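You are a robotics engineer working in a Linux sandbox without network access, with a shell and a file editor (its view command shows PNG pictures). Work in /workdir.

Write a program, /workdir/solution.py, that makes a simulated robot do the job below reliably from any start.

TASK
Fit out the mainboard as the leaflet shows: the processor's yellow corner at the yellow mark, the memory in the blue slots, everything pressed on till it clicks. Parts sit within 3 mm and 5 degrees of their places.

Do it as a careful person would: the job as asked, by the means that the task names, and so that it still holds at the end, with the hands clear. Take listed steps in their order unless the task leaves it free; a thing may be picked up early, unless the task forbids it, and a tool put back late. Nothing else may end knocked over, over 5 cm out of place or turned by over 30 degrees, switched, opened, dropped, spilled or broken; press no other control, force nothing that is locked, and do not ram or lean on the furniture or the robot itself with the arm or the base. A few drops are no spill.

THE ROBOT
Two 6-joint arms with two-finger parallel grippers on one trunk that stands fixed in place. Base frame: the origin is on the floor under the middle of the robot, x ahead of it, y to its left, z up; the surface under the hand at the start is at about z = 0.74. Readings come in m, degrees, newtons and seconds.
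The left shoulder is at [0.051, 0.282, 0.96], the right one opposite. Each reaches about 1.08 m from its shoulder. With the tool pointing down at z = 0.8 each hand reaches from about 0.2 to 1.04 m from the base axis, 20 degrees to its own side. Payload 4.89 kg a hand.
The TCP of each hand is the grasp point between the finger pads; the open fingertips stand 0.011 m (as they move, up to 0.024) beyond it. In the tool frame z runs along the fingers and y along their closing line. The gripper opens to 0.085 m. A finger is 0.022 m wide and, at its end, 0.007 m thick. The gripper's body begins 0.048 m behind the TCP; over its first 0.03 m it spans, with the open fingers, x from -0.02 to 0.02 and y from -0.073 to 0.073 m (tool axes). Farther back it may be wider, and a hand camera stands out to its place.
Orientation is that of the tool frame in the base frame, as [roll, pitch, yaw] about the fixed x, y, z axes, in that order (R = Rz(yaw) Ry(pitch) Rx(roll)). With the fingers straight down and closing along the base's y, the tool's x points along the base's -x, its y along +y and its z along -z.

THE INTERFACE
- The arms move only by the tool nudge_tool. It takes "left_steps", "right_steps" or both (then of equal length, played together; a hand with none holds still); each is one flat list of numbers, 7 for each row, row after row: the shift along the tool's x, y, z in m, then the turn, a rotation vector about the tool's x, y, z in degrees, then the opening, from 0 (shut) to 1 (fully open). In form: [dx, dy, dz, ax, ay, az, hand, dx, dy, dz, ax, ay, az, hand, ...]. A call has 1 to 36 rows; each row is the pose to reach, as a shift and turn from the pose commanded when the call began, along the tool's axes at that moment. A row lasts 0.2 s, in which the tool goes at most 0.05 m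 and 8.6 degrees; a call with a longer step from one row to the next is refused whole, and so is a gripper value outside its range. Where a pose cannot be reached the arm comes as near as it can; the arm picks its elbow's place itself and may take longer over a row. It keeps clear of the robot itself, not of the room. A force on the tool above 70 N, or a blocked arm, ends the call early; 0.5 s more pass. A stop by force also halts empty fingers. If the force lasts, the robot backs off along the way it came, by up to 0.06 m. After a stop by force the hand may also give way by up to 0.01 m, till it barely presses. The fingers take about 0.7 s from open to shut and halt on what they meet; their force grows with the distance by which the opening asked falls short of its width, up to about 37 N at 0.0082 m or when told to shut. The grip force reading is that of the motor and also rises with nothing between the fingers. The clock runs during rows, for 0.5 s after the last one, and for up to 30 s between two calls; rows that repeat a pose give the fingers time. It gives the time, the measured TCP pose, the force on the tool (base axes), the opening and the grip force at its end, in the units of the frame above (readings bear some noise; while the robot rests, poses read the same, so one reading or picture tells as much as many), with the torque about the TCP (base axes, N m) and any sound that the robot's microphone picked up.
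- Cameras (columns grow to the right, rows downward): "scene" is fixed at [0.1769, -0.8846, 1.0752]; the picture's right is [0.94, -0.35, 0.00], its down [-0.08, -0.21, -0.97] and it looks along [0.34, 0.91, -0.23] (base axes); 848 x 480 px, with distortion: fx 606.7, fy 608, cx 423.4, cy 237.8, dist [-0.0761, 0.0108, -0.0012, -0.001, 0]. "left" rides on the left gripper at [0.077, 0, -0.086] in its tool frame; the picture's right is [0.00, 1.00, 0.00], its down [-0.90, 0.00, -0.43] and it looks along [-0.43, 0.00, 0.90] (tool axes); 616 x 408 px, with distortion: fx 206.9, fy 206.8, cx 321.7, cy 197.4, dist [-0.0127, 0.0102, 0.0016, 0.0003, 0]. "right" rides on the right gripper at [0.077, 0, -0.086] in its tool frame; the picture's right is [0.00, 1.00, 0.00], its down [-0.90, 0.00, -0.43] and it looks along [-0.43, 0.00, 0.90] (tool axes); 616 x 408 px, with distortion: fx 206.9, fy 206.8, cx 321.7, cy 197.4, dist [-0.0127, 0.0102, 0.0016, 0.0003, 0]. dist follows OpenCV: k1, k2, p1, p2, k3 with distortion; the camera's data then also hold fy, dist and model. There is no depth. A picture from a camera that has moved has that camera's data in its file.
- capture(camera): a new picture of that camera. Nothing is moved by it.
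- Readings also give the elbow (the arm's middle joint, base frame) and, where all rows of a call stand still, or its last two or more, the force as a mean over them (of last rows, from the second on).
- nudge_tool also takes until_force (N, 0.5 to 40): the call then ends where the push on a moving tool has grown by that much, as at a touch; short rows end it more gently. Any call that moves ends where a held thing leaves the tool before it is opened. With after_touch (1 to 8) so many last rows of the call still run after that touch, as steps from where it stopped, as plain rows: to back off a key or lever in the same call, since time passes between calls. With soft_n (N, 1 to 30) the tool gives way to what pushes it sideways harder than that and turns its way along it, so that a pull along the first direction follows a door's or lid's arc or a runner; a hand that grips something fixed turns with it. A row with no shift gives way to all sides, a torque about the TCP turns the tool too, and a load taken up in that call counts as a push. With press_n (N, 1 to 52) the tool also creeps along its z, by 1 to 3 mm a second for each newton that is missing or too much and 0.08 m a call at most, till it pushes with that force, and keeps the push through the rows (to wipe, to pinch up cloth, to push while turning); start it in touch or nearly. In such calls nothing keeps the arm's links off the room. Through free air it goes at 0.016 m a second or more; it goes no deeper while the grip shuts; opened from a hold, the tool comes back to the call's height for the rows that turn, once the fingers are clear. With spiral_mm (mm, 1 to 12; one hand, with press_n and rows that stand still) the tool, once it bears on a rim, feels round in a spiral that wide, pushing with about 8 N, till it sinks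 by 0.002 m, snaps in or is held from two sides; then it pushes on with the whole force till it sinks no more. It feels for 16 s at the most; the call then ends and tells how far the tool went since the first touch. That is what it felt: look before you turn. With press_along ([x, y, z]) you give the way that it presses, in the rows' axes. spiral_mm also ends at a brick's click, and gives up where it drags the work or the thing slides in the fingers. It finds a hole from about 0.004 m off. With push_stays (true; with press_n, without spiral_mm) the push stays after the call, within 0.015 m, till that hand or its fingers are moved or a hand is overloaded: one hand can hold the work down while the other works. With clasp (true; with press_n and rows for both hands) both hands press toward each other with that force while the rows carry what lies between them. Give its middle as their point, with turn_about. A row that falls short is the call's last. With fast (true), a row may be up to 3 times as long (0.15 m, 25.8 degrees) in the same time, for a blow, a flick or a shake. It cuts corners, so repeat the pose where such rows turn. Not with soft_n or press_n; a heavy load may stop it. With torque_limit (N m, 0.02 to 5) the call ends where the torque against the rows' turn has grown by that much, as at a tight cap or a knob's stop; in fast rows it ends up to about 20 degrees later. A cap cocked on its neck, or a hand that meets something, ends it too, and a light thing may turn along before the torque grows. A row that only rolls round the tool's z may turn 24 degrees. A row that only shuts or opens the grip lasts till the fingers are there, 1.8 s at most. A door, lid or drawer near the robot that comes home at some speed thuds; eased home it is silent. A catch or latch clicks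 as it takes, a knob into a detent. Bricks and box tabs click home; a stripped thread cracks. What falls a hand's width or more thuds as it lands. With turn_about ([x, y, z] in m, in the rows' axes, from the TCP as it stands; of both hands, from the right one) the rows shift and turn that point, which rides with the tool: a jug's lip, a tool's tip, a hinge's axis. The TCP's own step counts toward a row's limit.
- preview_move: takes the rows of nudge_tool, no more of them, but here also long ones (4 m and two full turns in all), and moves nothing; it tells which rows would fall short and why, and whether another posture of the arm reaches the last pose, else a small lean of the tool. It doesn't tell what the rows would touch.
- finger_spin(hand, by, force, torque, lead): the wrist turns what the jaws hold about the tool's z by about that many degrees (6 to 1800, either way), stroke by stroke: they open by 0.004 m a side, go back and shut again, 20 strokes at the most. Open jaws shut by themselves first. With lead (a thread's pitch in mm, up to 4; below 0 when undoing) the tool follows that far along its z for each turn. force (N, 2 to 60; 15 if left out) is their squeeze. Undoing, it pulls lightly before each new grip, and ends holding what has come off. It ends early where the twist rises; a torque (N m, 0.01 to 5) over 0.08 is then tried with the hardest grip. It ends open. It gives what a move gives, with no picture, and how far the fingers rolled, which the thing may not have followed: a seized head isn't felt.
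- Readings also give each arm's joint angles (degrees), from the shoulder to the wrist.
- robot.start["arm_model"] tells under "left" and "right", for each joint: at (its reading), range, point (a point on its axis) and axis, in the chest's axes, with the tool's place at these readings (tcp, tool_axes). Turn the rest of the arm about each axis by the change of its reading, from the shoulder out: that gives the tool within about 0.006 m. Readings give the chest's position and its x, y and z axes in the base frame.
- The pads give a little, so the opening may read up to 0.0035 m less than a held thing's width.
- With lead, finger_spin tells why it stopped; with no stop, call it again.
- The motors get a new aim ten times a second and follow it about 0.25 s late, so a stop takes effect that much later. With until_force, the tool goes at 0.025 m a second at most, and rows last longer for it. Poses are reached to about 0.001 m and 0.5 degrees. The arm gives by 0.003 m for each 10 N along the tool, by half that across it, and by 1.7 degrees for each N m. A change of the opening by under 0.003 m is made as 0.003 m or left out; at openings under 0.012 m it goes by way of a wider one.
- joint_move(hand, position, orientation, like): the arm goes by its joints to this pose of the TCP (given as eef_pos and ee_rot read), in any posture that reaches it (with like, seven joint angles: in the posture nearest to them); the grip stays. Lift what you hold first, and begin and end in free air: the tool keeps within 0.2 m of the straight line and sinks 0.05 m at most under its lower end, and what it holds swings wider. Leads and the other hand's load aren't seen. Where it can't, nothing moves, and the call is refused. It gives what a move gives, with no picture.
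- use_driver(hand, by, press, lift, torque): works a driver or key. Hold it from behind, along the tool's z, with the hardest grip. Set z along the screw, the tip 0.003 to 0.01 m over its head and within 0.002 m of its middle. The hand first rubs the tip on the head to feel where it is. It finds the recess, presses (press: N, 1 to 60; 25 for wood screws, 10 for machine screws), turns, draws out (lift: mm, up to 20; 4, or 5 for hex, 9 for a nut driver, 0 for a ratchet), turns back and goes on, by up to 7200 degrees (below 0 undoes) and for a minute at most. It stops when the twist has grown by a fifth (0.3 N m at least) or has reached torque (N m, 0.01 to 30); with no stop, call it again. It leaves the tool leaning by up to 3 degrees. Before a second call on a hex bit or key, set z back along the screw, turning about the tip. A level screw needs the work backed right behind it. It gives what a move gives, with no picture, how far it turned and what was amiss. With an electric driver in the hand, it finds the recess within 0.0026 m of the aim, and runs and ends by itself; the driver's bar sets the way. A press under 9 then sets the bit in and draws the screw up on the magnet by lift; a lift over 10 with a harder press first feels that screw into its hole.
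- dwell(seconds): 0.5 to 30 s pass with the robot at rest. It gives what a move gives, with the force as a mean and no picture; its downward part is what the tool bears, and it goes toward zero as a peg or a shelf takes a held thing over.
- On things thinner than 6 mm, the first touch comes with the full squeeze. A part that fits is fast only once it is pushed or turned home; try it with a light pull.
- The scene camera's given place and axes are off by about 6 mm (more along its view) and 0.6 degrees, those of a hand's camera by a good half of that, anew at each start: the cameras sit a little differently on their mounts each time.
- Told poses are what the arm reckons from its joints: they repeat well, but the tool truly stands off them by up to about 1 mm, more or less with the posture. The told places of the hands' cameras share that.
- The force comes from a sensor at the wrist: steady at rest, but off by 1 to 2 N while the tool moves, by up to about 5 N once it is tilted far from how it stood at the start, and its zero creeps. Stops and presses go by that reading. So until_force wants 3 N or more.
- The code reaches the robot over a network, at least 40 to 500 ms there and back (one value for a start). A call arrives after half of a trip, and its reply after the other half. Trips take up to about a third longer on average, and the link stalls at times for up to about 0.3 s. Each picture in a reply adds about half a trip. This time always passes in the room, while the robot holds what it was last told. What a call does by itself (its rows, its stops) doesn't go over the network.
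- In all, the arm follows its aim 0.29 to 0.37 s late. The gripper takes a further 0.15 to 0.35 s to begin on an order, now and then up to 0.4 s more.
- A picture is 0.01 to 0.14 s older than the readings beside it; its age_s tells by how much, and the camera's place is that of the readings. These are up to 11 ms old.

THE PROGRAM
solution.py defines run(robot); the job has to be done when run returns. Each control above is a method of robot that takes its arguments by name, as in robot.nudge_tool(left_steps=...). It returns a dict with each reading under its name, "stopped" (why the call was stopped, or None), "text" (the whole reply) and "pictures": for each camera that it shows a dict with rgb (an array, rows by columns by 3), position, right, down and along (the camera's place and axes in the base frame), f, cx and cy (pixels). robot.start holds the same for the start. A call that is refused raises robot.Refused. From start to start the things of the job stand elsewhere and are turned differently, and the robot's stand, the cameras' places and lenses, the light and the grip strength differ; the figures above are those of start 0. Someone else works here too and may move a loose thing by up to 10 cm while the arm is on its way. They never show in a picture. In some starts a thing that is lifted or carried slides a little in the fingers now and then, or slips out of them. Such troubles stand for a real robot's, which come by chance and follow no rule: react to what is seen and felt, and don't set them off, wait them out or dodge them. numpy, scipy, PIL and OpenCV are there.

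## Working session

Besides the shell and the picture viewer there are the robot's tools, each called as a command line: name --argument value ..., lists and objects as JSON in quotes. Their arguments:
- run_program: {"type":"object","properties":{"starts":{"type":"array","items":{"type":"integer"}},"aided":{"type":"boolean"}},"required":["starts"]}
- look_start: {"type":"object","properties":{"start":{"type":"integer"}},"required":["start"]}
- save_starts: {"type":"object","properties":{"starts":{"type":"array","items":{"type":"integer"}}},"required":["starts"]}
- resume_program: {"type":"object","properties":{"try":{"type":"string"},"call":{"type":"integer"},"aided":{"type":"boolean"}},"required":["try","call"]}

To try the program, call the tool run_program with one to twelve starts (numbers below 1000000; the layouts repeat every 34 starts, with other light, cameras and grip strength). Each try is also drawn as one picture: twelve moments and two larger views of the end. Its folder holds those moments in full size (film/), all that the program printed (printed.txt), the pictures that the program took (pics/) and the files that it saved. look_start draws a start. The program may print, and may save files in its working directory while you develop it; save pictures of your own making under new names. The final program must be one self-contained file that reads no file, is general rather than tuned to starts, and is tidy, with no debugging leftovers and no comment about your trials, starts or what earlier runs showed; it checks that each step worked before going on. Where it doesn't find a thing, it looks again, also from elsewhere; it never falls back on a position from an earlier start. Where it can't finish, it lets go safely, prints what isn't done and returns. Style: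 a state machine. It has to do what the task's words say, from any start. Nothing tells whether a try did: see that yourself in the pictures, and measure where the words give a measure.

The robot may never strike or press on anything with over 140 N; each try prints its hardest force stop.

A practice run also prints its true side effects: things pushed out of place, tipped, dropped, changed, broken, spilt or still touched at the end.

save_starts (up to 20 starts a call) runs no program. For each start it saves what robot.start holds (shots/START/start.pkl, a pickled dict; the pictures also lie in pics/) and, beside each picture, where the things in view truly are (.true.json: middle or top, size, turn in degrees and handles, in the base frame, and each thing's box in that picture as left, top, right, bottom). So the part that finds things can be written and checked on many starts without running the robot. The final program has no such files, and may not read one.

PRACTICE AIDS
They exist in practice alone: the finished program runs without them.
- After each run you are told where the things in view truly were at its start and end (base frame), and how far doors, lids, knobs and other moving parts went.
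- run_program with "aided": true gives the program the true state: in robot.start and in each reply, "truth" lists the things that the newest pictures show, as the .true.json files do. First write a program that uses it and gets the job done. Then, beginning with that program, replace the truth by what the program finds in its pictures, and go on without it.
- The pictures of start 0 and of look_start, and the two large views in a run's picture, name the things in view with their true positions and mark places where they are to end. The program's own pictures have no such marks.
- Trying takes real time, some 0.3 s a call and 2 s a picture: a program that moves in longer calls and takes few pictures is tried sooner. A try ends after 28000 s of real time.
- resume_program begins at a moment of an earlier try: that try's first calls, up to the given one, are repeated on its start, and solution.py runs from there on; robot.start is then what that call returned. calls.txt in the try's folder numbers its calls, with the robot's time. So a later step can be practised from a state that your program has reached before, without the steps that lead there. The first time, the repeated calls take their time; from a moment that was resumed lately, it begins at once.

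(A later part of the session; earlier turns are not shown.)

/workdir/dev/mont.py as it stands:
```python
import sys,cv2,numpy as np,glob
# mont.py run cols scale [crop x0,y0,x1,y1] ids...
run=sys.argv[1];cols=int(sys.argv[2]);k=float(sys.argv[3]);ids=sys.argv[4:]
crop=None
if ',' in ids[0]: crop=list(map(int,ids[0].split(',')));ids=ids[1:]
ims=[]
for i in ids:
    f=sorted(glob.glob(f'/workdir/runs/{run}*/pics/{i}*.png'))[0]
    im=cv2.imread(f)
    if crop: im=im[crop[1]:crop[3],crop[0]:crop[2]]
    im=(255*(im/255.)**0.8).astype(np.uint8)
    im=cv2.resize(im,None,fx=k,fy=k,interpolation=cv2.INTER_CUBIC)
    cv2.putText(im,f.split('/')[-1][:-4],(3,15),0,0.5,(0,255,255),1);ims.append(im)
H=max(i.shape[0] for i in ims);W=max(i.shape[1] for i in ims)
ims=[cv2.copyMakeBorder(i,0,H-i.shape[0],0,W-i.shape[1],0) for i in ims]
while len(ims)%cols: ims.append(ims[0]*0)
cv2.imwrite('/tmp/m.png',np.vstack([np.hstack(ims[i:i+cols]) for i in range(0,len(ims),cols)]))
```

View /tmp/m.png

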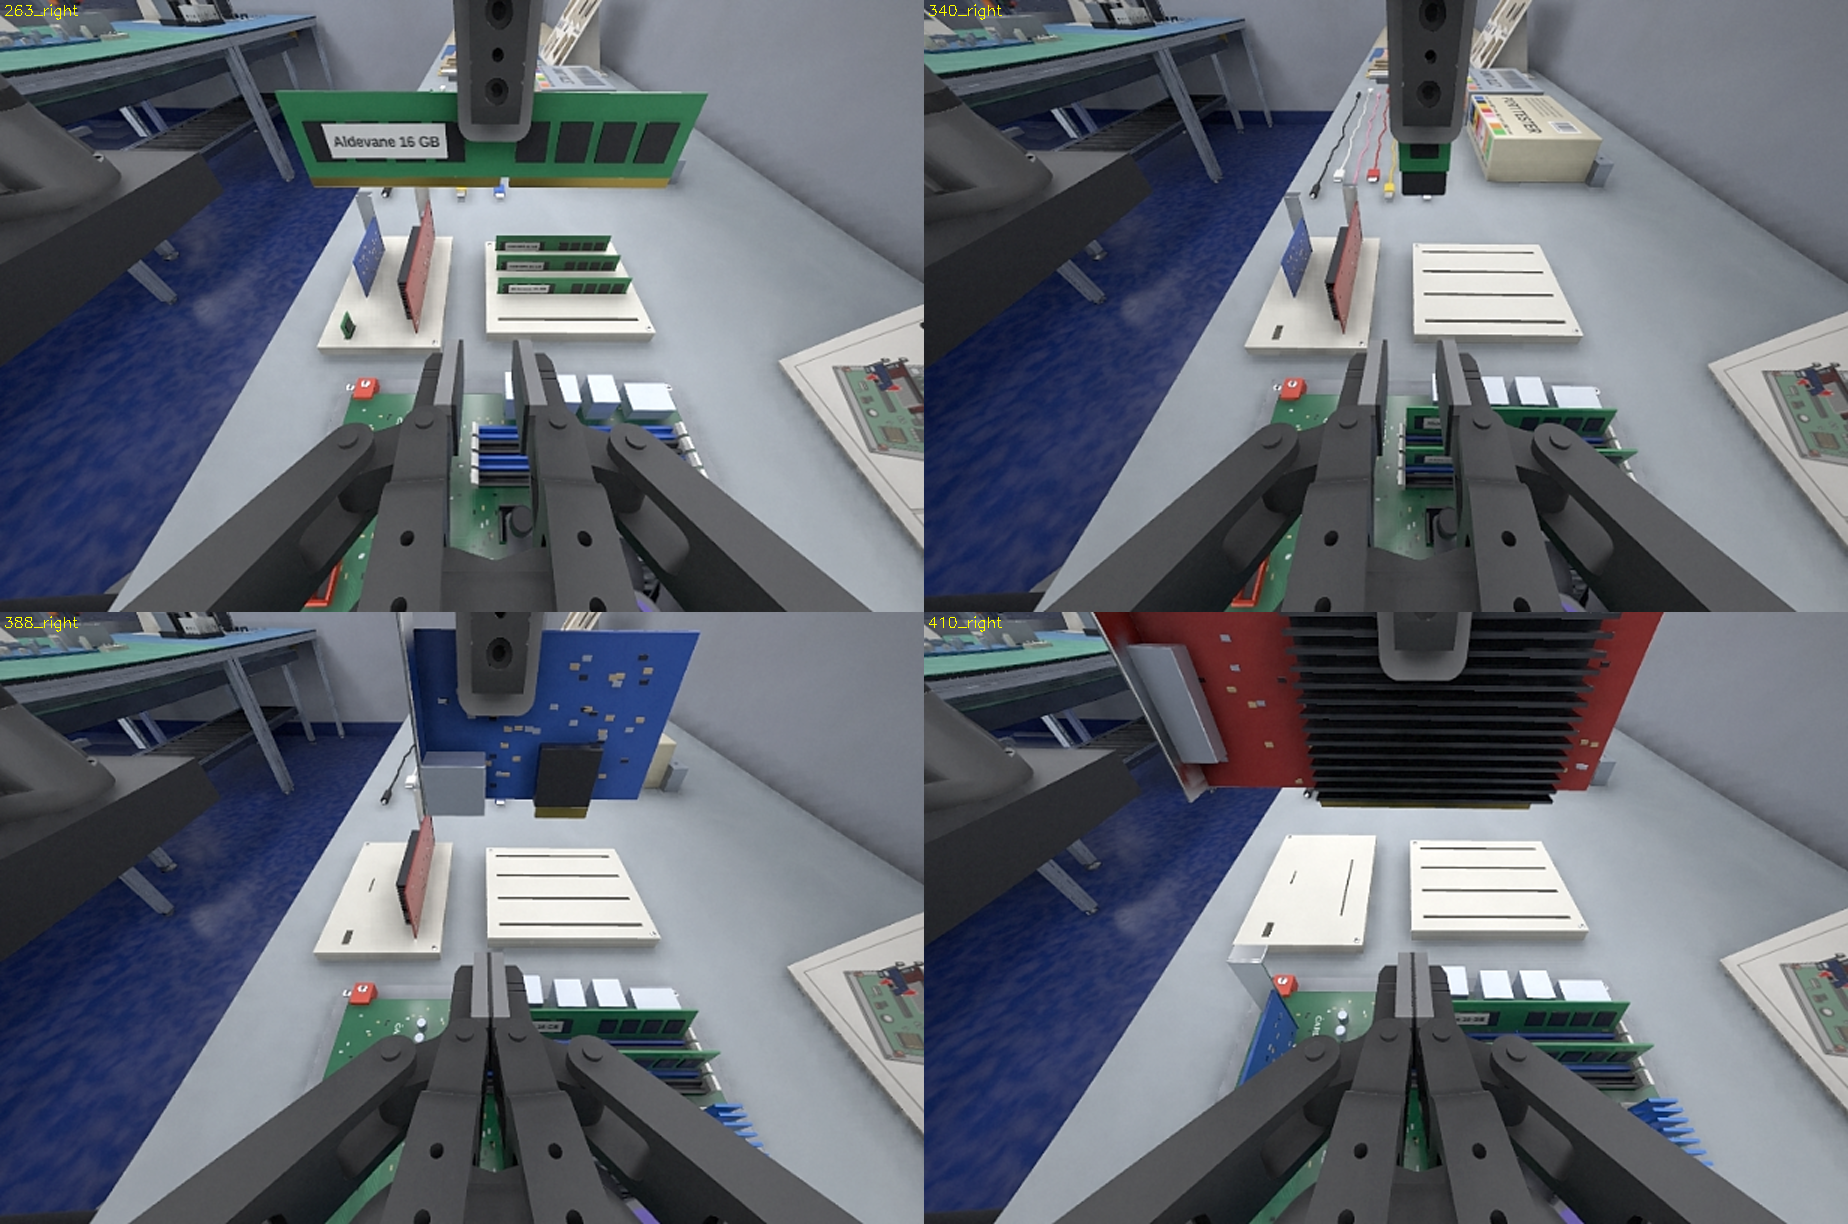

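```bash
cd /workdir; python3 dev/mont.py 006 4 1.5 160,20,470,300 004 008 012 015 018 021 037 045 048 050 054 059 069 072 074 078; python3 dev/tab.py | head -34 | cut -c1-200; python3 -c "
import pickle,numpy as np
s=pickle.load(open('shots/0/start.pkl','rb'));print(s.keys());print(s['arm_model']['right']);print({k:v for k,v in s['pictures']['left'].items() if k!='rgb'})"
```

```text
 0 n16 off 0.00,0.00 |0.366,-0.167 y-91 T24 |0.363,-0.209 y-90 |0.583,-0.160 y150 |0.716,-0.299 y120 |0.331,0.135 y97
 1 n16 off 0.20,-0.05 |0.358,-0.143 y-82 |0.363,-0.209 y-90 |0.786,-0.181 y-56 |0.602,-0.176 y1 |0.347,0.034 y91
 2 n16 off 0.10,-0.05 |0.363,-0.149 y-90 |0.359,-0.212 y-89 |0.475,-0.141 y123 |0.689,-0.159 y-115 |0.305,0.187 y-113
 3 n16 off 0.10,0.00 |0.356,-0.148 y-87 |0.363,-0.209 y-90 |0.471,-0.140 y65 |0.606,-0.168 y77 |0.341,0.078 y-36
 4 n16 off 0.05,0.00 |0.362,-0.149 y-84 |0.363,-0.209 y-90 |0.522,-0.141 y101 |0.685,-0.249 y143 |0.314,0.217 y117
 5 n16 off 0.15,-0.15 |0.366,-0.156 y-92 |0.359,-0.209 y-96 |0.637,-0.136 y108 |0.752,-0.206 y-53 |0.685,0.159 y-61
 6 n16 off 0.15,-0.15 |0.359,-0.145 y-81 |0.363,-0.209 y-90 |0.506,-0.137 y-97 |0.634,-0.155 y163 |0.346,0.124 y26
 7 n16 off 0.05,0.00 |0.362,-0.149 y-88 |0.363,-0.209 y-90 |0.514,-0.155 y4 |0.368,-0.303 y133 |0.313,0.255 y62
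 8 n16 off 0.05,-0.05 |0.358,-0.154 y-79 |0.362,-0.206 y-86 |0.470,-0.147 y-91 |0.582,-0.136 y163 |0.336,0.034 y40
 9 n16 off 0.15,0.00 |0.358,-0.153 y-86 |0.363,-0.209 y-90 |0.533,-0.182 y-101 |0.644,-0.154 y94 |0.316,0.327 y-21
10 n16 off 0.05,-0.05 |0.363,-0.149 y-90 |0.363,-0.209 y-90 |0.468,-0.134 y-103 |0.671,-0.145 y80 |0.350,0.162 y-137
11 n16 off 0.15,-0.10 |0.363,-0.149 y-90 |0.361,-0.197 y-97 T40 |0.576,-0.171 y-88 |0.465,-0.177 y-105 |0.348,-0.003 y132
12 n16 off 0.15,-0.10 |0.361,-0.160 y-84 |0.363,-0.209 y-90 |0.537,-0.150 y54 |0.663,-0.152 y-136 |0.411,-0.164 y-93
13 n16 off 0.15,-0.10 |0.369,-0.150 y-97 |0.363,-0.209 y-90 |0.539,-0.164 y-166 |0.661,-0.192 y112 |0.369,0.130 y-89
14 n16 off 0.10,0.05 |0.360,-0.163 y-90 T30 |0.363,-0.209 y-90 |0.554,-0.142 y-144 |0.699,-0.277 y-8 |0.346,0.085 y-165
15 n16 off 0.10,0.00 |0.366,-0.150 y-88 |0.362,-0.197 y-100 T41 |0.547,-0.155 y-96 |0.752,-0.137 y105 |0.362,0.173 y-70
16 n16 off 0.00,0.00 |0.365,-0.153 y-107 |0.353,-0.208 y-91 T48 |0.675,-0.259 y95 |0.634,-0.111 y-180 |0.322,0.186 y-64
17 n16 off 0.10,-0.05 |0.366,-0.150 y-102 |0.337,-0.203 y-104 T25 |0.497,-0.142 y116 |0.646,-0.115 y-92 |0.378,0.446 y57
18 n16 off 0.20,0.05 |0.366,-0.159 y-91 |0.353,-0.207 y-100 T47 |0.499,-0.187 y24 |0.617,-0.157 y-180 |0.316,0.317 y33
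19 n16 off 0.05,-0.10 |0.366,-0.163 y-91 T29 |0.363,-0.209 y-90 |0.482,-0.141 y-123 |0.610,-0.178 y-163 |0.527,0.213 y178
20 n16 off 0.10,0.00 |0.364,-0.152 y-86 |0.363,-0.209 y-90 |0.509,-0.158 y-103 |0.676,-0.200 y46 |0.397,0.463 y-174
21 n16 off 0.05,-0.05 |0.360,-0.144 y-71 |0.352,-0.210 y-93 T46 |0.590,-0.157 y-162 |0.692,-0.276 y151 |0.318,0.020 y104
22 n16 off 0.00,-0.15 |0.358,-0.164 y-94 T26 |0.360,-0.210 y-92 |0.458,-0.183 y-171 |0.559,-0.137 y-170 |0.352,0.019 y23
23 n16 off 0.00,-0.10 |0.368,-0.152 y-87 |0.363,-0.209 y-90 |0.519,-0.143 y109 |0.719,-0.199 y144 |0.353,0.117 y121
24 n16 off 0.10,0.00 |0.363,-0.149 y-90 |0.363,-0.209 y-90 |0.476,-0.187 y136 |0.611,-0.148 y-74 |0.344,-0.072 y-115
25 n16 off 0.10,-0.15 |0.360,-0.157 y-93 |0.363,-0.209 y-90 |0.481,-0.153 y-125 |0.622,-0.166 y133 |0.322,-0.096 y93
26 n16 off 0.05,0.05 |0.362,-0.148 y-96 |0.363,-0.209 y-90 |0.535,-0.160 y82 |0.664,-0.150 y-150 |0.345,0.015 y-174
27 n16 off 0.20,0.05 |0.363,-0.149 y-90 |0.363,-0.209 y-90 |0.522,-0.155 y-16 |0.650,-0.199 y-41 |0.570,0.234 y-9
28 n16 off 0.10,-0.05 |0.362,-0.141 y-92 |0.363,-0.209 y-90 |0.570,-0.139 y-84 |0.719,-0.220 y19 |0.344,0.091 y113
29 n16 off 0.05,-0.10 |0.357,-0.154 y-84 |0.363,-0.209 y-90 |0.448,-0.143 y177 |0.740,-0.166 y-114 |0.592,0.209 y2
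30 n16 off 0.20,-0.10 |0.364,-0.158 y-85 |0.363,-0.209 y-90 |0.491,-0.176 y-124 |0.677,-0.131 y-120 |0.315,0.090 y125
31 n16 off 0.15,-0.10 |0.363,-0.149 y-90 |0.363,-0.209 y-90 |0.714,-0.208 y-161 |0.370,-0.300 y-105 |0.357,0.175 y60
32 n16 off 0.20,-0.15 |0.363,-0.149 y-90 |0.363,-0.209 y-90 |0.489,-0.162 y-79 |0.721,-0.285 y137 |0.434,0.432 y13
33 n16 off 0.10,-0.15 |0.359,-0.142 y-87 |0.363,-0.209 y-90 |0.460,-0.197 y-173 |0.716,-0.248 y-35 |0.314,0.262 y-97
dict_keys(['stopped', 'text', 'time', 'left_eef_pos', 'left_ee_rot', 'left_contact_force', 'left_moment', 'left_grip_width', 'left_gripper_force', 'left_joint angles', 'left_elbow', 'right_eef_pos', 'right_ee_rot', 'right_contact_force', 'right_moment', 'right_grip_width', 'right_gripper_force', 'right_joint angles', 'right_elbow', 'chest position', 'chest axes', 'pictures', 'arm_model'])
{'at': [15.36, 19.17, 0.0, 82.47, 101.72, 90.0, 15.44], 'range': [[-170.0, 170.0], [-95.0, 112.0], [0.0, 0.0], [2.0, 164.0], [-66.0, 273.0], [-170.0, 170.0], [-175.0, 175.0]], 'point': [[0.06, -0.42, 0.0], [0.0235, -0.2869, 0.0], [0.0235, -0.2869, 0.0], [0.1927, -0.3763, 0.4014], [0.5629, -0.2746, 0.3223], [0.5293, -0.1521, 0.3223], [0.6259, -0.1256, 0.2225]], 'axis': [[0.0, 0.0, 1.0], [-0.2648, 0.9643, 0.0], [0.0, 0.0, 0.0], [-0.2648, 0.9643, 0.0], [0.2648, -0.9643, 0.0], [-0.9643, -0.2648, -0.0013], [0.0012, 0.0003, -1.0]], 'slides': [False, False, False, False, False, False, False], 'tcp': [0.626, -0.1256, 0.0804], 'tool_axes': [[-1.0, 0.0015, -0.0012], [0.0015, 1.0, 0.0003], [0.0012, 0.0003, -1.0]]}
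{'position': array([0.4217, 0.2554, 1.1584]), 'right': array([-7.e-04,  1.e+00,  1.e-04]), 'down': array([9.031e-01, 6.000e-04, 4.294e-01]), 'along': array([ 4.294e-01,  3.000e-04, -9.031e-01]), 'f': 206.9, 'cx': 321.7, 'cy': 197.4, 'fy': 206.8, 'dist': array([-0.0127,  0.0102,  0.0016,  0.0003,  0.    ]), 'model': 'radial', 'age_s': 0.023}
```

View /tmp/m.png

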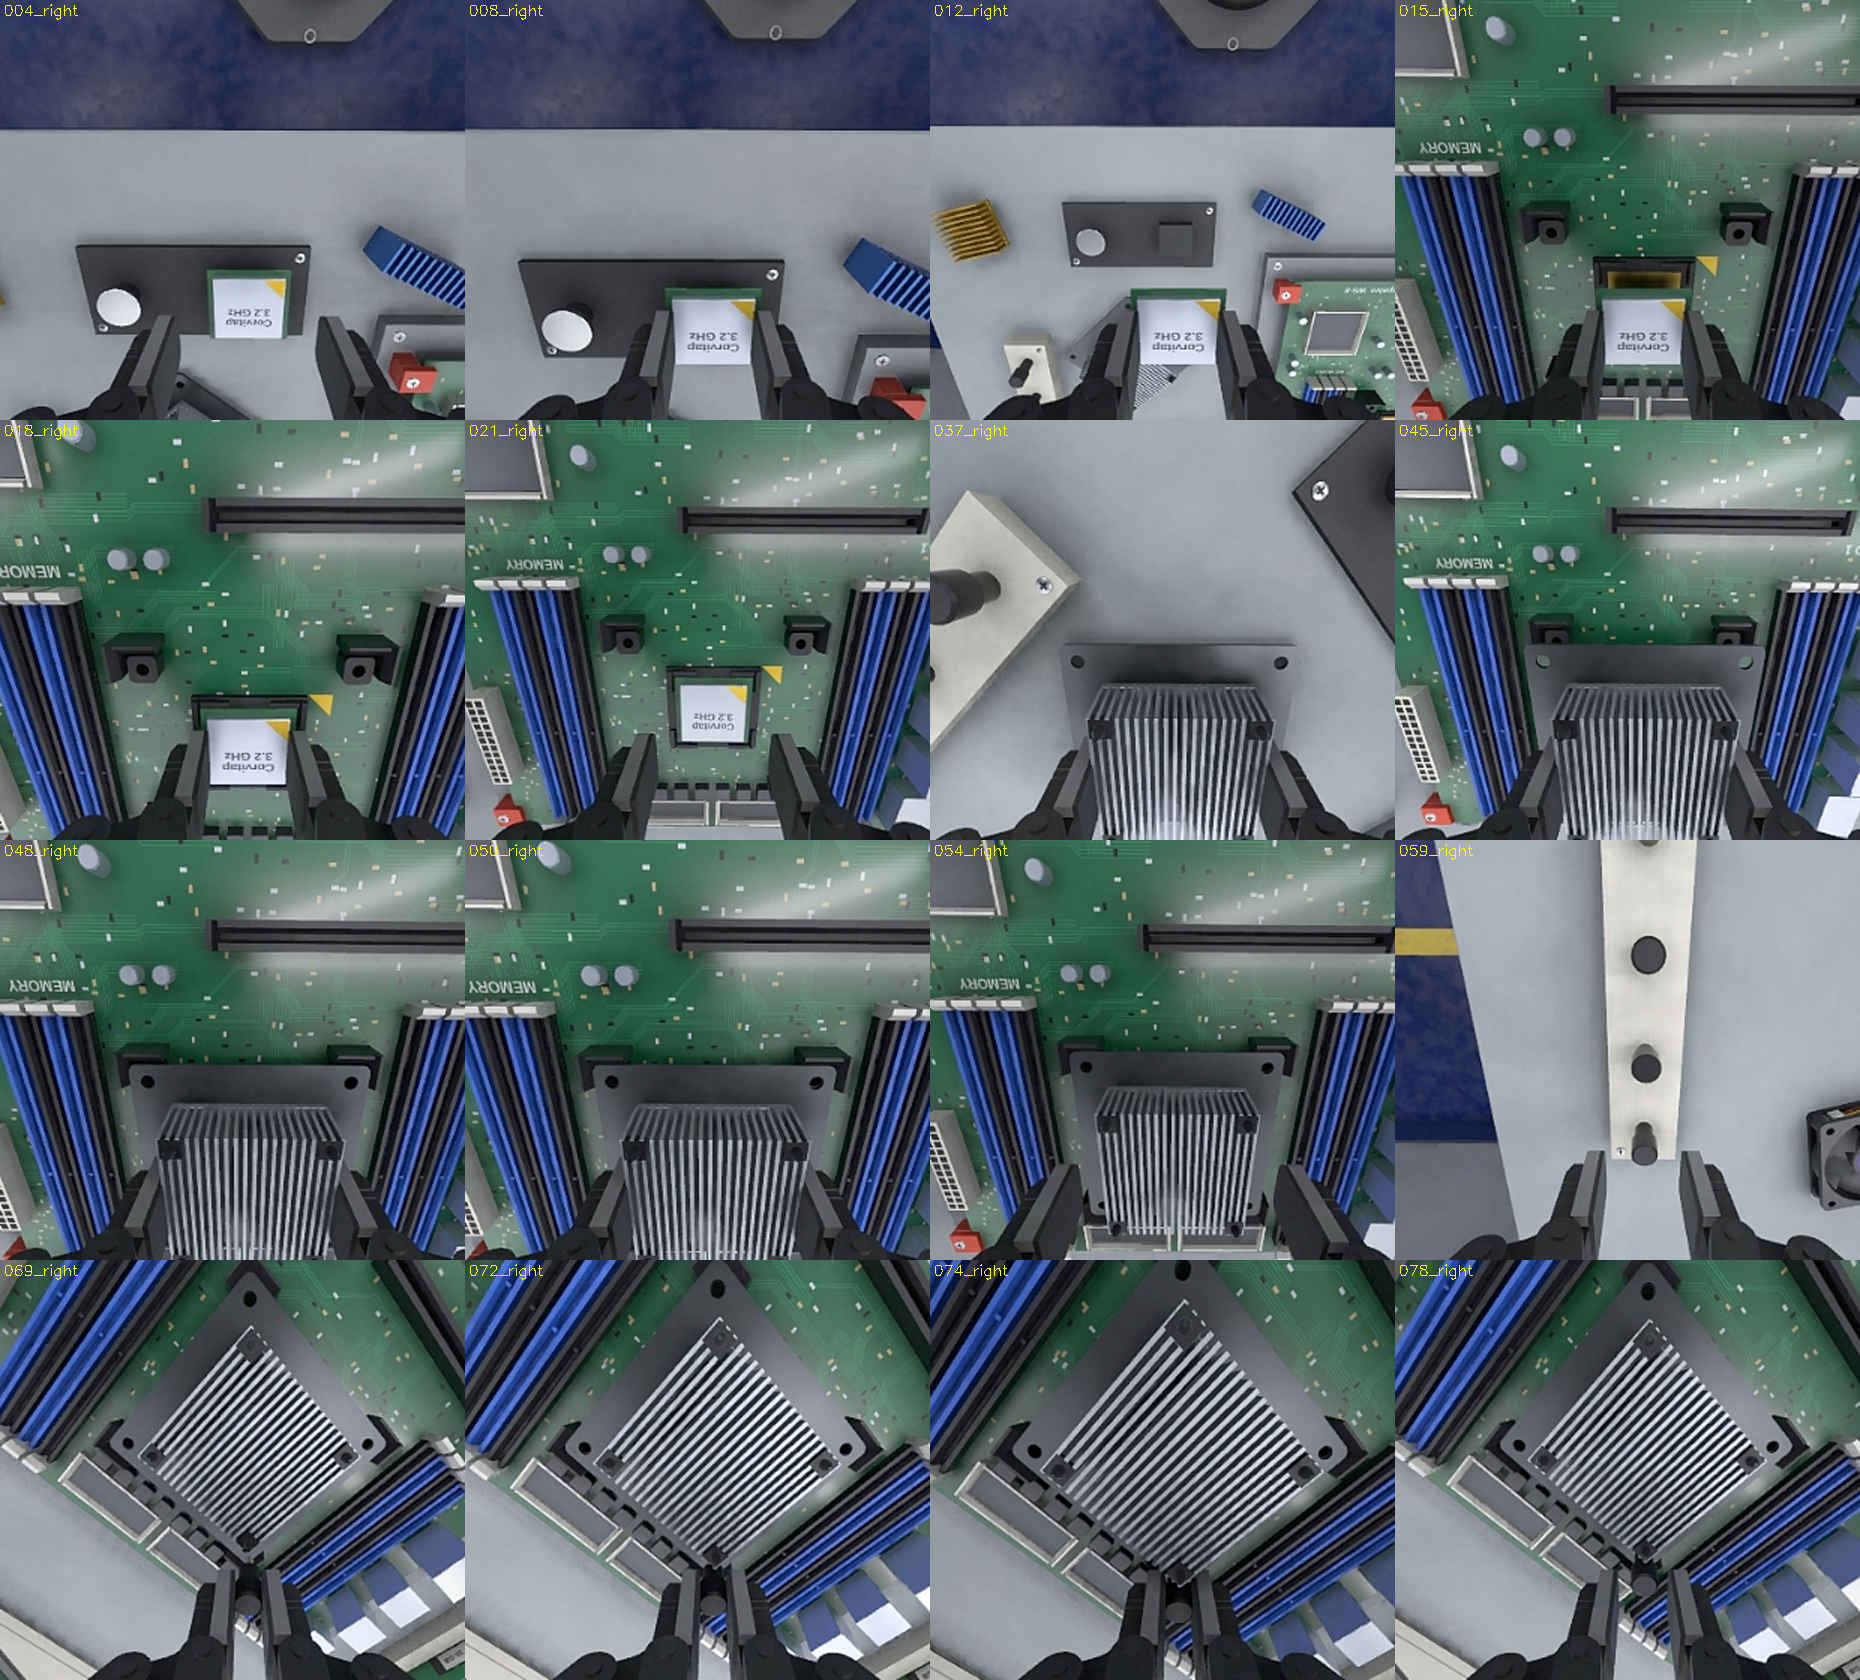

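```bash
mkdir -p /workdir/dev/src; cd /workdir/dev; cat > src/a_geometry.py <<'EOF'
"""Fits out a mainboard with two arms, part by part in the leaflet's order.

Every part is found by fitting a solid model of it to the hand cameras' pictures.  One hand
picks it up, both cameras measure how it sits in the fingers, and the hand sets it on its
seat and presses it home.  Lengths are in mm, angles in degrees, poses are 4 x 4 matrices.
"""
from collections import namedtuple
from dataclasses import dataclass, field
from enum import Enum, auto
from functools import cached_property, lru_cache
from itertools import product

import cv2
import numpy as np
from numpy.linalg import inv, norm
from scipy.optimize import least_squares
from scipy.spatial import cKDTree
from scipy.spatial.transform import Rotation

X, Y, Z = range(3)


# ------------------------------------------------------------------------------------ poses

def shift(x=0.0, y=0.0, z=0.0):
    pose = np.eye(4)
    pose[:3, 3] = x, y, z
    return pose


def turn(axes, degrees):
    pose = np.eye(4)
    pose[:3, :3] = Rotation.from_euler(axes, degrees, degrees=True).as_matrix()
    return pose


def carry(pose, points):
    """Maps points from a pose's own frame into its parent's; takes stacks of poses too."""
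    return points @ np.swapaxes(pose[..., :3, :3], -1, -2) + pose[..., None, :3, 3]


def spot(pose, point=(0, 0, 0)):
    return pose[..., :3, :3] @ np.asarray(point, float) + pose[..., :3, 3]


def stepped(pose, step, pivot=(0, 0, 0)):
    """Shifts a pose by step[:3] and turns it by step[3:] (radians) about a point of its own."""
    step = np.asarray(step, float)
    spin = Rotation.from_rotvec(step[..., 3:].reshape(-1, 3)).as_matrix()
    moved = np.broadcast_to(pose, step.shape[:-1] + (4, 4)).copy()
    moved[..., :3, :3] = spin.reshape(step.shape[:-1] + (3, 3)) @ pose[..., :3, :3]
    moved[..., :3, 3] += step[..., :3] + spot(pose, pivot) - spot(moved, pivot)
    return moved


def step_between(start, end, pivot=(0, 0, 0)):
    spin = Rotation.from_matrix(end[:3, :3] @ start[:3, :3].T).as_rotvec()
    return np.r_[spot(end, pivot) - spot(start, pivot), spin]


def apart(start, end, pivot=(0, 0, 0)):
    """Distance and angle between two poses."""
    step = step_between(start, end, pivot)
    return norm(step[:3]), np.degrees(norm(step[3:]))


def unit(vectors):
    return vectors / (norm(vectors, axis=-1, keepdims=True) + 1e-12)


def tilt_of(pose):
    return np.degrees(np.arccos(np.clip(pose[2, 2], -1, 1)))


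def yaw_of(pose):
    return np.degrees(np.arctan2(pose[1, 0] - pose[0, 1], pose[0, 0] + pose[1, 1]))


def levelled(pose):
    return shift(*spot(pose)) @ turn('z', yaw_of(pose))


# ---------------------------------------------------------------------------------- colours

TABLE_GREY = 150.0
ANY = (0, 360)
# Ranges of hue, saturation and brightness (the table has 1) in a white-balanced picture.
TONES = {
    'green': ((115, 175), (0.40, 1), (0.12, 1.3)),
    'blue': ((195, 232), (0.42, 1), (0.15, 1.7)),
    'red': ((-20, 15), (0.33, 1), (0.20, 1.7)),
    'gold': ((30, 60), (0.45, 1), (0.15, 1.7)),
    'purple': ((245, 290), (0.30, 1), (0.35, 1.7)),
    'black': (ANY, (0, 0.35), (0, 0.48)),
    'grey': (ANY, (0, 0.22), (0.22, 0.85)),
    'white': (ANY, (0, 0.20), (0.80, 2)),
    'metal': (ANY, (0, 0.28), (0.30, 2)),
    'plain': (ANY, (0, 0.30), (0, 2)),
    'other': (ANY, (0, 1), (0, 2)),
}
TONE = {name: index for index, name in enumerate(TONES)}


@lru_cache(None)
def tone_table():
    """How well each of 64 x 64 x 64 colours fits each tone, from 0 to 1."""
    levels = (np.arange(64, dtype=np.float32) * 4 + 2) / np.float32(TABLE_GREY)
    colours = np.stack(np.meshgrid(levels, levels, levels, indexing='ij'), -1)
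    hue, saturation, value = cv2.cvtColor(colours.reshape(1, -1, 3), cv2.COLOR_RGB2HSV)[0].T
    saturation = saturation * value / np.maximum(value, 0.3)

    def within(x, limits, softness):
        return np.clip(1 - np.maximum(limits[0] - x, x - limits[1]) / softness, 0, 1)

    rows = []
    for hues, saturations, values in TONES.values():
        middle = np.mean(hues)
        rows.append(within((hue - middle + 180) % 360 + middle - 180, hues, 15)
                    * within(saturation, saturations, 0.18) * within(value, values, 0.15))
    return np.array(rows, np.float32)


def likeness(colours, tones):
    cell = np.clip(colours, 0, 255).astype(np.int32) >> 2
    return tone_table()[tones, cell[..., 0] << 12 | cell[..., 1] << 6 | cell[..., 2]]


# ----------------------------------------------------------------------------------- solids

Prism = namedtuple('Prism', 'corners tone')
Body = namedtuple('Body', 'shape pose')
Outline = namedtuple('Outline', 'points across inner outer')


def prism(section, extent, tone='other', axis=Z):
    """A convex section, given in the two axes that follow `axis`, drawn out along it."""
    corners = [(u, v, level) for level in extent for u, v in section]
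    return Prism(np.roll(np.array(corners, float), axis + 1, axis=1), TONE[tone])


def box(x, y, z, tone='other'):
    """Each extent is a pair of limits, or half a width about zero."""
    (x0, x1), (y0, y1), z = ((-e, e) if np.isscalar(e) else e for e in (x, y, z))
    return prism([(x0, y0), (x1, y0), (x1, y1), (x0, y1)], z, tone)


def about(middle, half):
    return middle - half, middle + half


def drum(radius, z, tone='other', x=0.0, y=0.0, sides=20):
    angles = np.linspace(0, 2 * np.pi, sides, endpoint=False)
    return prism(np.c_[x + radius * np.cos(angles), y + radius * np.sin(angles)], z, tone)


class Shape:
    """A union of convex prisms that can be tested against rays and against other shapes."""

    def __init__(self, *prisms):
        self.prisms = prisms
        self.corners = np.vstack([p.corners for p in prisms])
        self.middle = (self.corners.min(0) + self.corners.max(0)) / 2
        self.radius = norm(self.corners - self.middle, axis=1).max()
        planes = [self._planes(p.corners) for p in prisms]
        self.normals = np.vstack([normals for normals, _ in planes])
        self.offsets = np.concatenate([offsets for _, offsets in planes])
        self.first_plane = np.cumsum([0] + [len(offsets) for _, offsets in planes[:-1]])
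        self.first_corner = np.cumsum([0] + [len(p.corners) for p in prisms[:-1]])
        self.tones = np.array([p.tone for p in prisms])

    @staticmethod
    def _planes(corners):
        """Outward normals and offsets of a prism's sides, then of its two ends."""
        low, high = np.split(corners, 2)
        along = high[0] - low[0]
        normals = unit(np.vstack([np.cross(np.roll(low, -1, 0) - low, along), -along, along]))
        anchors = np.vstack([low, low[0], high[0]])
        normals *= np.sign(np.sum(normals * (anchors - corners.mean(0)), 1))[:, None]
        return normals, np.sum(normals * anchors, 1)

    def cast(self, eye, targets):
        """Distance to the first hit (inf for none) and its tone, for rays through targets."""
        slope = (unit(targets - eye) @ self.normals.T + 1e-9).astype(np.float32)
        crossing = (self.offsets - self.normals @ eye).astype(np.float32) / slope
        enter = np.maximum.reduceat(np.where(slope < 0, crossing, -np.inf), self.first_plane, 1)
        leave = np.minimum.reduceat(np.where(slope > 0, crossing, np.inf), self.first_plane, 1)
        enter[(enter > leave) | (enter < 0)] = np.inf
        distance = enter.min(1)
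        return distance, np.where(distance < np.inf, self.tones[enter.argmin(1)], TONE['other'])

    def heights_over(self, other, pose):
        """How far each prism of another shape, posed in this one's frame, stays off each of ours."""
        height = carry(pose, other.corners) @ self.normals.T - self.offsets
        lowest = np.minimum.reduceat(height, other.first_corner, 0)
        return np.maximum.reduceat(lowest, self.first_plane, 1)

    @cached_property
    def edges(self):
        """Evenly spread points on all edges: point, tangent and the two adjoining normals."""
        spacing, rows = max(0.9, self.radius / 25), []
        for part, first in zip(self.prisms, self.first_plane):
            n = len(part.corners) // 2
            for i in range(n):
                j = (i + 1) % n
                for a, b, face in ((i, j, n), (n + i, n + j, n + 1), (j, n + j, j)):
                    start, run = part.corners[a], part.corners[b] - part.corners[a]
                    count = int(norm(run) / spacing + 0.6)
                    rows += [(start + run * (k + 0.5) / count, run, self.normals[first + i],
                              self.normals[first + face]) for k in range(count)]
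        return np.array(rows).transpose(1, 0, 2)

    def outline(self, eye, gap):
        """The edge points at which an eye sees the shape end or change its tone."""
        points, tangents, first, second = self.edges
        sight = points - eye
        rim = np.sum(sight * first, 1) * np.sum(sight * second, 1) < 0
        points, sight = points[rim], sight[rim]
        across = unit(np.cross(sight, tangents[rim]))
        across *= np.sign(np.sum(across * (first + second)[rim], 1))[:, None]
        probes = np.vstack([points + way * across for way in (0.02, -gap, gap)])
        distance, tones = (values.reshape(3, -1) for values in self.cast(eye, probes))
        keep = (distance[0] > norm(sight, axis=1) - 0.5) & (tones[1] != tones[2])
        keep &= tones[1] != TONE['other']
        return Outline(points[keep], across[keep], tones[1, keep], tones[2, keep])

    def surface(self, eye, count=24):
        """Points spread over what an eye sees of the shape, and their tones."""
        axes = np.linalg.svd((self.middle - eye)[None])[2][1:]
        flat = (self.corners - self.middle) @ axes.T
        axes = np.linalg.svd(flat, full_matrices=False)[2] @ axes
        extent = np.abs((self.corners - self.middle) @ axes.T).max(0)
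        spread = np.arange(count ** 2)[:, None] * [0.7548777, 0.5698403] % 1 * 2 - 1
        targets = self.middle + (spread * extent) @ axes
        distance, tones = self.cast(eye, targets)
        hit = distance < np.inf
        return eye + unit(targets - eye)[hit] * distance[hit, None], tones[hit]

    @cached_property
    def aspects(self):
        """Directions all around, and for each a fixed number of outline and surface points."""
        height = np.linspace(-0.99, 0.99, 80)
        angle, ring = np.arange(80) * 2.39996, np.sqrt(1 - height ** 2)
        directions = np.c_[ring * np.cos(angle), ring * np.sin(angle), height]

        def thinned(values):
            return values[np.linspace(0, len(values) - 1, 48).astype(int)]

        rows = []
        for eye in self.middle + directions * (200 + 2 * self.radius):
            rows.append([thinned(v) for v in (*self.outline(eye, 0.8), *self.surface(eye, 16))])
        return directions, [np.array(column) for column in zip(*rows)]


def clearance(body, others, enough=40.0):
    """A lower bound on the gap between a body and some others; below zero where they overlap."""
    middle = spot(body.pose, body.shape.middle)
    for other in others:
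        reach = body.shape.radius + other.shape.radius + max(enough, 0)
        if norm(spot(other.pose, other.shape.middle) - middle) < reach:
            relative = inv(other.pose) @ body.pose
            gaps = np.maximum(other.shape.heights_over(body.shape, relative),
                              body.shape.heights_over(other.shape, inv(relative)).T)
            enough = min(enough, gaps.min())
    return enough


def hidden(eye, points, blockers):
    """Which of the points some body hides from the eye."""
    result = np.zeros(len(points), bool)
    if len(points):
        ranges = norm(points - eye, axis=1)
        axis = unit(points.mean(0) - eye)
        spread = norm(np.cross(points - eye, axis), axis=1).max()
        for shape, pose in blockers:
            if norm(np.cross(spot(pose, shape.middle) - eye, axis)) < spread + shape.radius:
                back = inv(pose)
                result |= shape.cast(spot(back, eye), carry(back, points))[0] < ranges - 1.5
    return result


EOF
cat > src/c_vision.py <<'EOF'
# ----------------------------------------------------------------------------------- vision

Fit = namedtuple('Fit', 'pose quality spread')


def camera_pose(picture):
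    pose = shift(*np.multiply(picture['position'], 1000))
    axes = np.column_stack([picture[name] for name in ('right', 'down', 'along')])
    pose[:3, :3] = Rotation.from_matrix(axes).as_matrix()
    return pose


class View:
    """An undistorted, white-balanced picture, where it was taken from, and the hands in it."""

    def __init__(self, picture, pose, gains, hands):
        self.focal = float(picture['f'])
        self.centre = np.array([picture['cx'], picture['cy']], float)
        ideal = np.array([[self.focal, 0, picture['cx']], [0, self.focal, picture['cy']], [0, 0, 1]])
        lens = ideal.copy()
        lens[1, 1] = picture.get('fy', self.focal)
        rgb = np.asarray(picture['rgb'], np.float32)
        self.size = np.array(rgb.shape[1::-1])
        maps = cv2.initUndistortRectifyMap(lens, np.array(picture.get('dist', [0] * 5), float),
                                           None, ideal, rgb.shape[1::-1], cv2.CV_32FC1)
        self.rgb = cv2.remap(rgb, *maps, cv2.INTER_CUBIC, borderMode=cv2.BORDER_REPLICATE)
        self.rgb = cv2.GaussianBlur(self.rgb, (0, 0), 0.6) * np.float32(gains)
        self.pose, self.hands = pose, hands

    @property
    def eye(self):
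        return spot(self.pose)

    def pixels(self, local):
        """Pixel positions of points given in the camera's frame."""
        return self.centre + self.focal * local[..., :2] / np.maximum(local[..., 2:], 1.0)

    def project(self, points):
        return self.pixels(carry(inv(self.pose), points))

    def rays(self, pixels):
        return np.c_[(pixels - self.centre) / self.focal, np.ones(len(pixels))] @ self.pose[:3, :3].T

    def on_level(self, pixels, z):
        rays = self.rays(pixels)
        return self.eye + rays * (z - self.eye[Z]) / np.minimum(rays[:, 2:], -0.01)

    def grain(self, point):
        """The size of a pixel at a point."""
        return max(spot(inv(self.pose), point)[Z], 20.0) / self.focal

    @cached_property
    def open_pixels(self):
        """A coarse mask of the pixels that no hand covers."""
        columns, rows = np.meshgrid(*(np.arange(2, n + 2, 4) for n in self.size))
        far = self.eye + 600 * self.rays(np.c_[columns.ravel(), rows.ravel()])
        return ~hidden(self.eye, far, self.hands).reshape(rows.shape)

    def framed(self, pixels):
        return np.all((pixels > 3) & (pixels < self.size - 4), -1)

    def shows(self, pixels):
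        cell = np.clip(pixels, 0, self.size - 1).astype(int) >> 2
        return self.framed(pixels) & self.open_pixels[cell[..., 1], cell[..., 0]]

    def colours(self, pixels):
        flat = np.clip(pixels, -9, 9999).astype(np.float32).reshape(len(pixels), -1, 2)
        found = cv2.remap(self.rgb, flat, None, cv2.INTER_LINEAR, borderMode=cv2.BORDER_REPLICATE)
        return found.reshape(pixels.shape[:-1] + (3,))

    @cached_property
    def specks(self):
        """Pixel positions of the small bright components on green circuit board."""
        red = self.rgb[..., 0]
        blob = cv2.GaussianBlur(red, (0, 0), 0.8) - cv2.GaussianBlur(red, (0, 0), 2.4)
        ground = cv2.medianBlur(np.clip(self.rgb, 0, 255).astype(np.uint8), 9).astype(int)
        green = ground[..., 1] > np.maximum(ground[..., 0] + 12, ground[..., 2] + 8)
        green = cv2.erode(green.astype(np.uint8), np.ones((5, 5)), borderValue=0)
        v, u = np.nonzero((blob == cv2.dilate(blob, np.ones((5, 5)))) & (blob > 9) & (green > 0))
        return np.c_[u + summit(blob[v, u - 1], blob[v, u], blob[v, u + 1]),
                     v + summit(blob[v - 1, u], blob[v, u], blob[v + 1, u])]


def summit(before, peak, after):
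    """Where the parabola through three neighbouring samples has its top."""
    return np.clip((after - before) / np.maximum(2 * (2 * peak - before - after), 1e-6), -0.5, 0.5)


def contrast(first, second):
    return norm(first - second, axis=-1) / (norm(first + second, axis=-1) / 2 + 40)


def edge_likeness(inside, outside, inner, outer):
    """How well the colours on the two sides of edges fit the tones expected there."""
    same = likeness(outside, inner) * (inner < TONE['grey'])
    beyond = np.where(outer == TONE['other'], 1 - 0.6 * same, likeness(outside, outer))
    return likeness(inside, inner) * (0.3 + 0.7 * beyond)


def rough_scores(shape, poses, views):
    """A quick measure, from 0 to 1, of how well each of many poses explains the views."""
    directions, columns = shape.aspects
    faces, edges, weight = np.zeros((3, len(poses)))
    for view in views:
        local = inv(view.pose) @ poses
        middle = spot(local, shape.middle)
        seen = np.flatnonzero(view.shows(view.pixels(middle)))
        if not len(seen):
            continue
        local, middle = local[seen], middle[seen]
        aspect = np.argmin(np.einsum('ni,nij->nj', middle, local[:, :3, :3]) @ directions.T, 1)
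        points, across, inner, outer, surface, tones = (column[aspect] for column in columns)
        gap = across * np.maximum(1.3 * middle[:, Z] / view.focal, shape.radius / 40)[:, None, None]
        pixels = view.pixels(carry(local, np.hstack([points - gap, points + gap, surface])))
        inside, outside, face = np.split(view.colours(pixels), 3, 1)
        shown = view.shows(pixels[:, -tones.shape[1]:])
        sharp = np.minimum(contrast(inside, outside) / 0.35, 1)
        faces[seen] += np.mean(likeness(face, tones) * shown, 1)
        edges[seen] += np.mean(sharp * edge_likeness(inside, outside, inner, outer), 1)
        weight[seen] += shown.mean(1)
    weight = np.maximum(weight, min(len(views), 2) * 0.9)
    return faces / weight * (0.2 + 0.8 * edges / weight)


def climb(shape, poses, views, spread, rounds=10, brood=24):
    """Improves each pose by random steps that shrink from round to round."""
    random = np.random.default_rng(0)
    rows = np.arange(len(poses))
    for scale in np.geomspace(1, 0.15, rounds):
        steps = random.normal(size=(len(poses), brood, 6)) * spread * scale
        steps *= random.random(steps.shape) < 0.6
        steps[:, 0] = 0
        trials = stepped(poses[:, None], steps, shape.middle)
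        scores = rough_scores(shape, trials.reshape(-1, 4, 4), views).reshape(len(poses), brood)
        poses = trials[rows, scores.argmax(1)]
    return poses, scores.max(1)


class EdgeSearch:
    """A shape's outline in one view, with the picture's edges that lie across each point."""

    OFFSETS = np.arange(-18, 19) * 0.5

    def __init__(self, view, shape, pose, blockers):
        self.view = view
        grain = view.grain(spot(pose, shape.middle))
        line = shape.outline(spot(inv(pose), view.eye), 0.9 * grain)
        sides = [carry(pose, line.points + way * grain * line.across) for way in (-1.5, 1.5)]
        pixels = view.project(carry(pose, line.points))
        covered = hidden(view.eye, np.vstack(sides), [*blockers, *view.hands]).reshape(2, -1)
        keep = view.framed(pixels) & ~covered.any(0)
        self.points, self.pixels = line.points[keep], pixels[keep]
        if not keep.any():
            return
        along = unit(np.cross(carry(pose, self.points) - view.eye, (sides[1] - sides[0])[keep]))
        tangent = unit(view.project(carry(pose, self.points) + along) - self.pixels)
        self.normals = np.c_[tangent[:, 1], -tangent[:, 0]]
        track = self.pixels[:, None] + self.normals[:, None] * self.OFFSETS[:, None]
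        left, right = (view.colours(track + way * tangent[:, None]) for way in (-0.7, 0.7))
        colour = (left + right) / 2
        slope = norm(colour[:, 3:-1] - colour[:, 1:-3], axis=-1)
        before, slope, after = slope[:, :-2], slope[:, 1:-1], slope[:, 2:]
        self.places = self.OFFSETS[3:-3] + 0.5 * summit(before, slope, after)
        step = contrast(colour[:, 4:-2], colour[:, 2:-4]) - 0.7 * contrast(left, right)[:, 3:-3]
        fitting = edge_likeness(colour[:, :-6], colour[:, 6:],
                                line.inner[keep, None], line.outer[keep, None])
        self.merits = ((slope >= before) & (slope > after)) * np.clip(step / 0.12 - 0.12, 0, 1)
        self.merits = self.merits * (0.1 + 0.9 * fitting)

    def pull(self, pose, pivot, blur):
        """Jacobian, pixel misses and weights of the outline points under a pose."""
        world = carry(pose, self.points)
        local = carry(inv(self.view.pose), world)
        now = np.sum((self.view.pixels(local) - self.pixels) * self.normals, 1)
        misses = self.places - now[:, None]
        weights = self.merits * np.exp(-0.5 * (misses / blur) ** 2)
        miss = np.sum(weights ** 2 * misses, 1) / (np.sum(weights ** 2, 1) + 1e-9)
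        depth = local[:, 2:]
        slope = np.c_[self.normals, -np.sum(self.normals * local[:, :2] / depth, 1)]
        slope = slope * self.view.focal / depth @ self.view.pose[:3, :3].T
        return np.c_[slope, np.cross(world - spot(pose, pivot), slope)], miss, weights.max(1)


def doubt(shifts, turns, frame=np.eye(4)):
    """The information matrix of a pose known to so many mm and degrees along a frame's axes."""
    axes = np.kron(np.eye(2), frame[:3, :3])
    sigma = np.r_[np.broadcast_to(shifts, 3), np.radians(np.broadcast_to(turns, 3))]
    return axes @ np.diag(sigma ** -2.0) @ axes.T


def refine(shape, pose, views, blockers, prior=None, blurs=(4.0, 2.0, 1.0)):
    """Draws a shape's outline onto the pictures' edges; prior is a pose and its information."""
    expected, information = prior or (pose, doubt(8, 15))
    for blur in blurs:
        searches = [EdgeSearch(view, shape, pose, blockers) for view in views]
        searches = [search for search in searches if len(search.points)]
        if not searches:
            return Fit(pose, 0.0, np.inf)
        for width in blur * np.array([1, 1, 0.85, 0.7, 0.7]):
            pulls = [search.pull(pose, shape.middle, width) for search in searches]
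            slopes, misses, weights = (np.concatenate(column) for column in zip(*pulls))
            weighted = slopes.T * weights / max(width, 1.0) ** 2
            total = weighted @ slopes + information
            drift = step_between(pose, expected, shape.middle)
            pose = stepped(pose, np.linalg.solve(total, weighted @ misses + information @ drift),
                           shape.middle)
    agreement = [colour_agreement(shape, pose, search.view, blockers) for search in searches]
    quality = weights.sum() / (len(weights) + 8) * np.mean(np.concatenate(agreement + [[0.5]]))
    return Fit(pose, quality, np.sqrt(np.linalg.eigvalsh(inv(total)[:3, :3])[-1]))


def colour_agreement(shape, pose, view, blockers):
    """How well the picture's colours fit at those surface points that the view shows."""
    points, tones = shape.surface(spot(inv(pose), view.eye), 16)
    points = carry(pose, points)
    pixels = view.project(points)
    keep = view.framed(pixels) & ~hidden(view.eye, points, [*blockers, *view.hands])
    return likeness(view.colours(pixels[keep]), tones[keep]) if keep.any() else np.zeros(0)


EOF
cd /workdir; python3 dev/mont.py 006 4 2 200,60,440,290 062 066 148 152 156 159 162 165 174 176 180 183 187 189 196 215
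```

```text
Traceback (most recent call last):
  File "/workdir/dev/mont.py", line 8, in <module>
    f=sorted(glob.glob(f'/workdir/runs/{run}*/pics/{i}*.png'))[0]
      ~~~~~~~~~~~~~~~~~~~~~~~~~~~~~~~~~~~~~~~~~~~~~~~~~~~~~~~~^^^
IndexError: list index out of range
```

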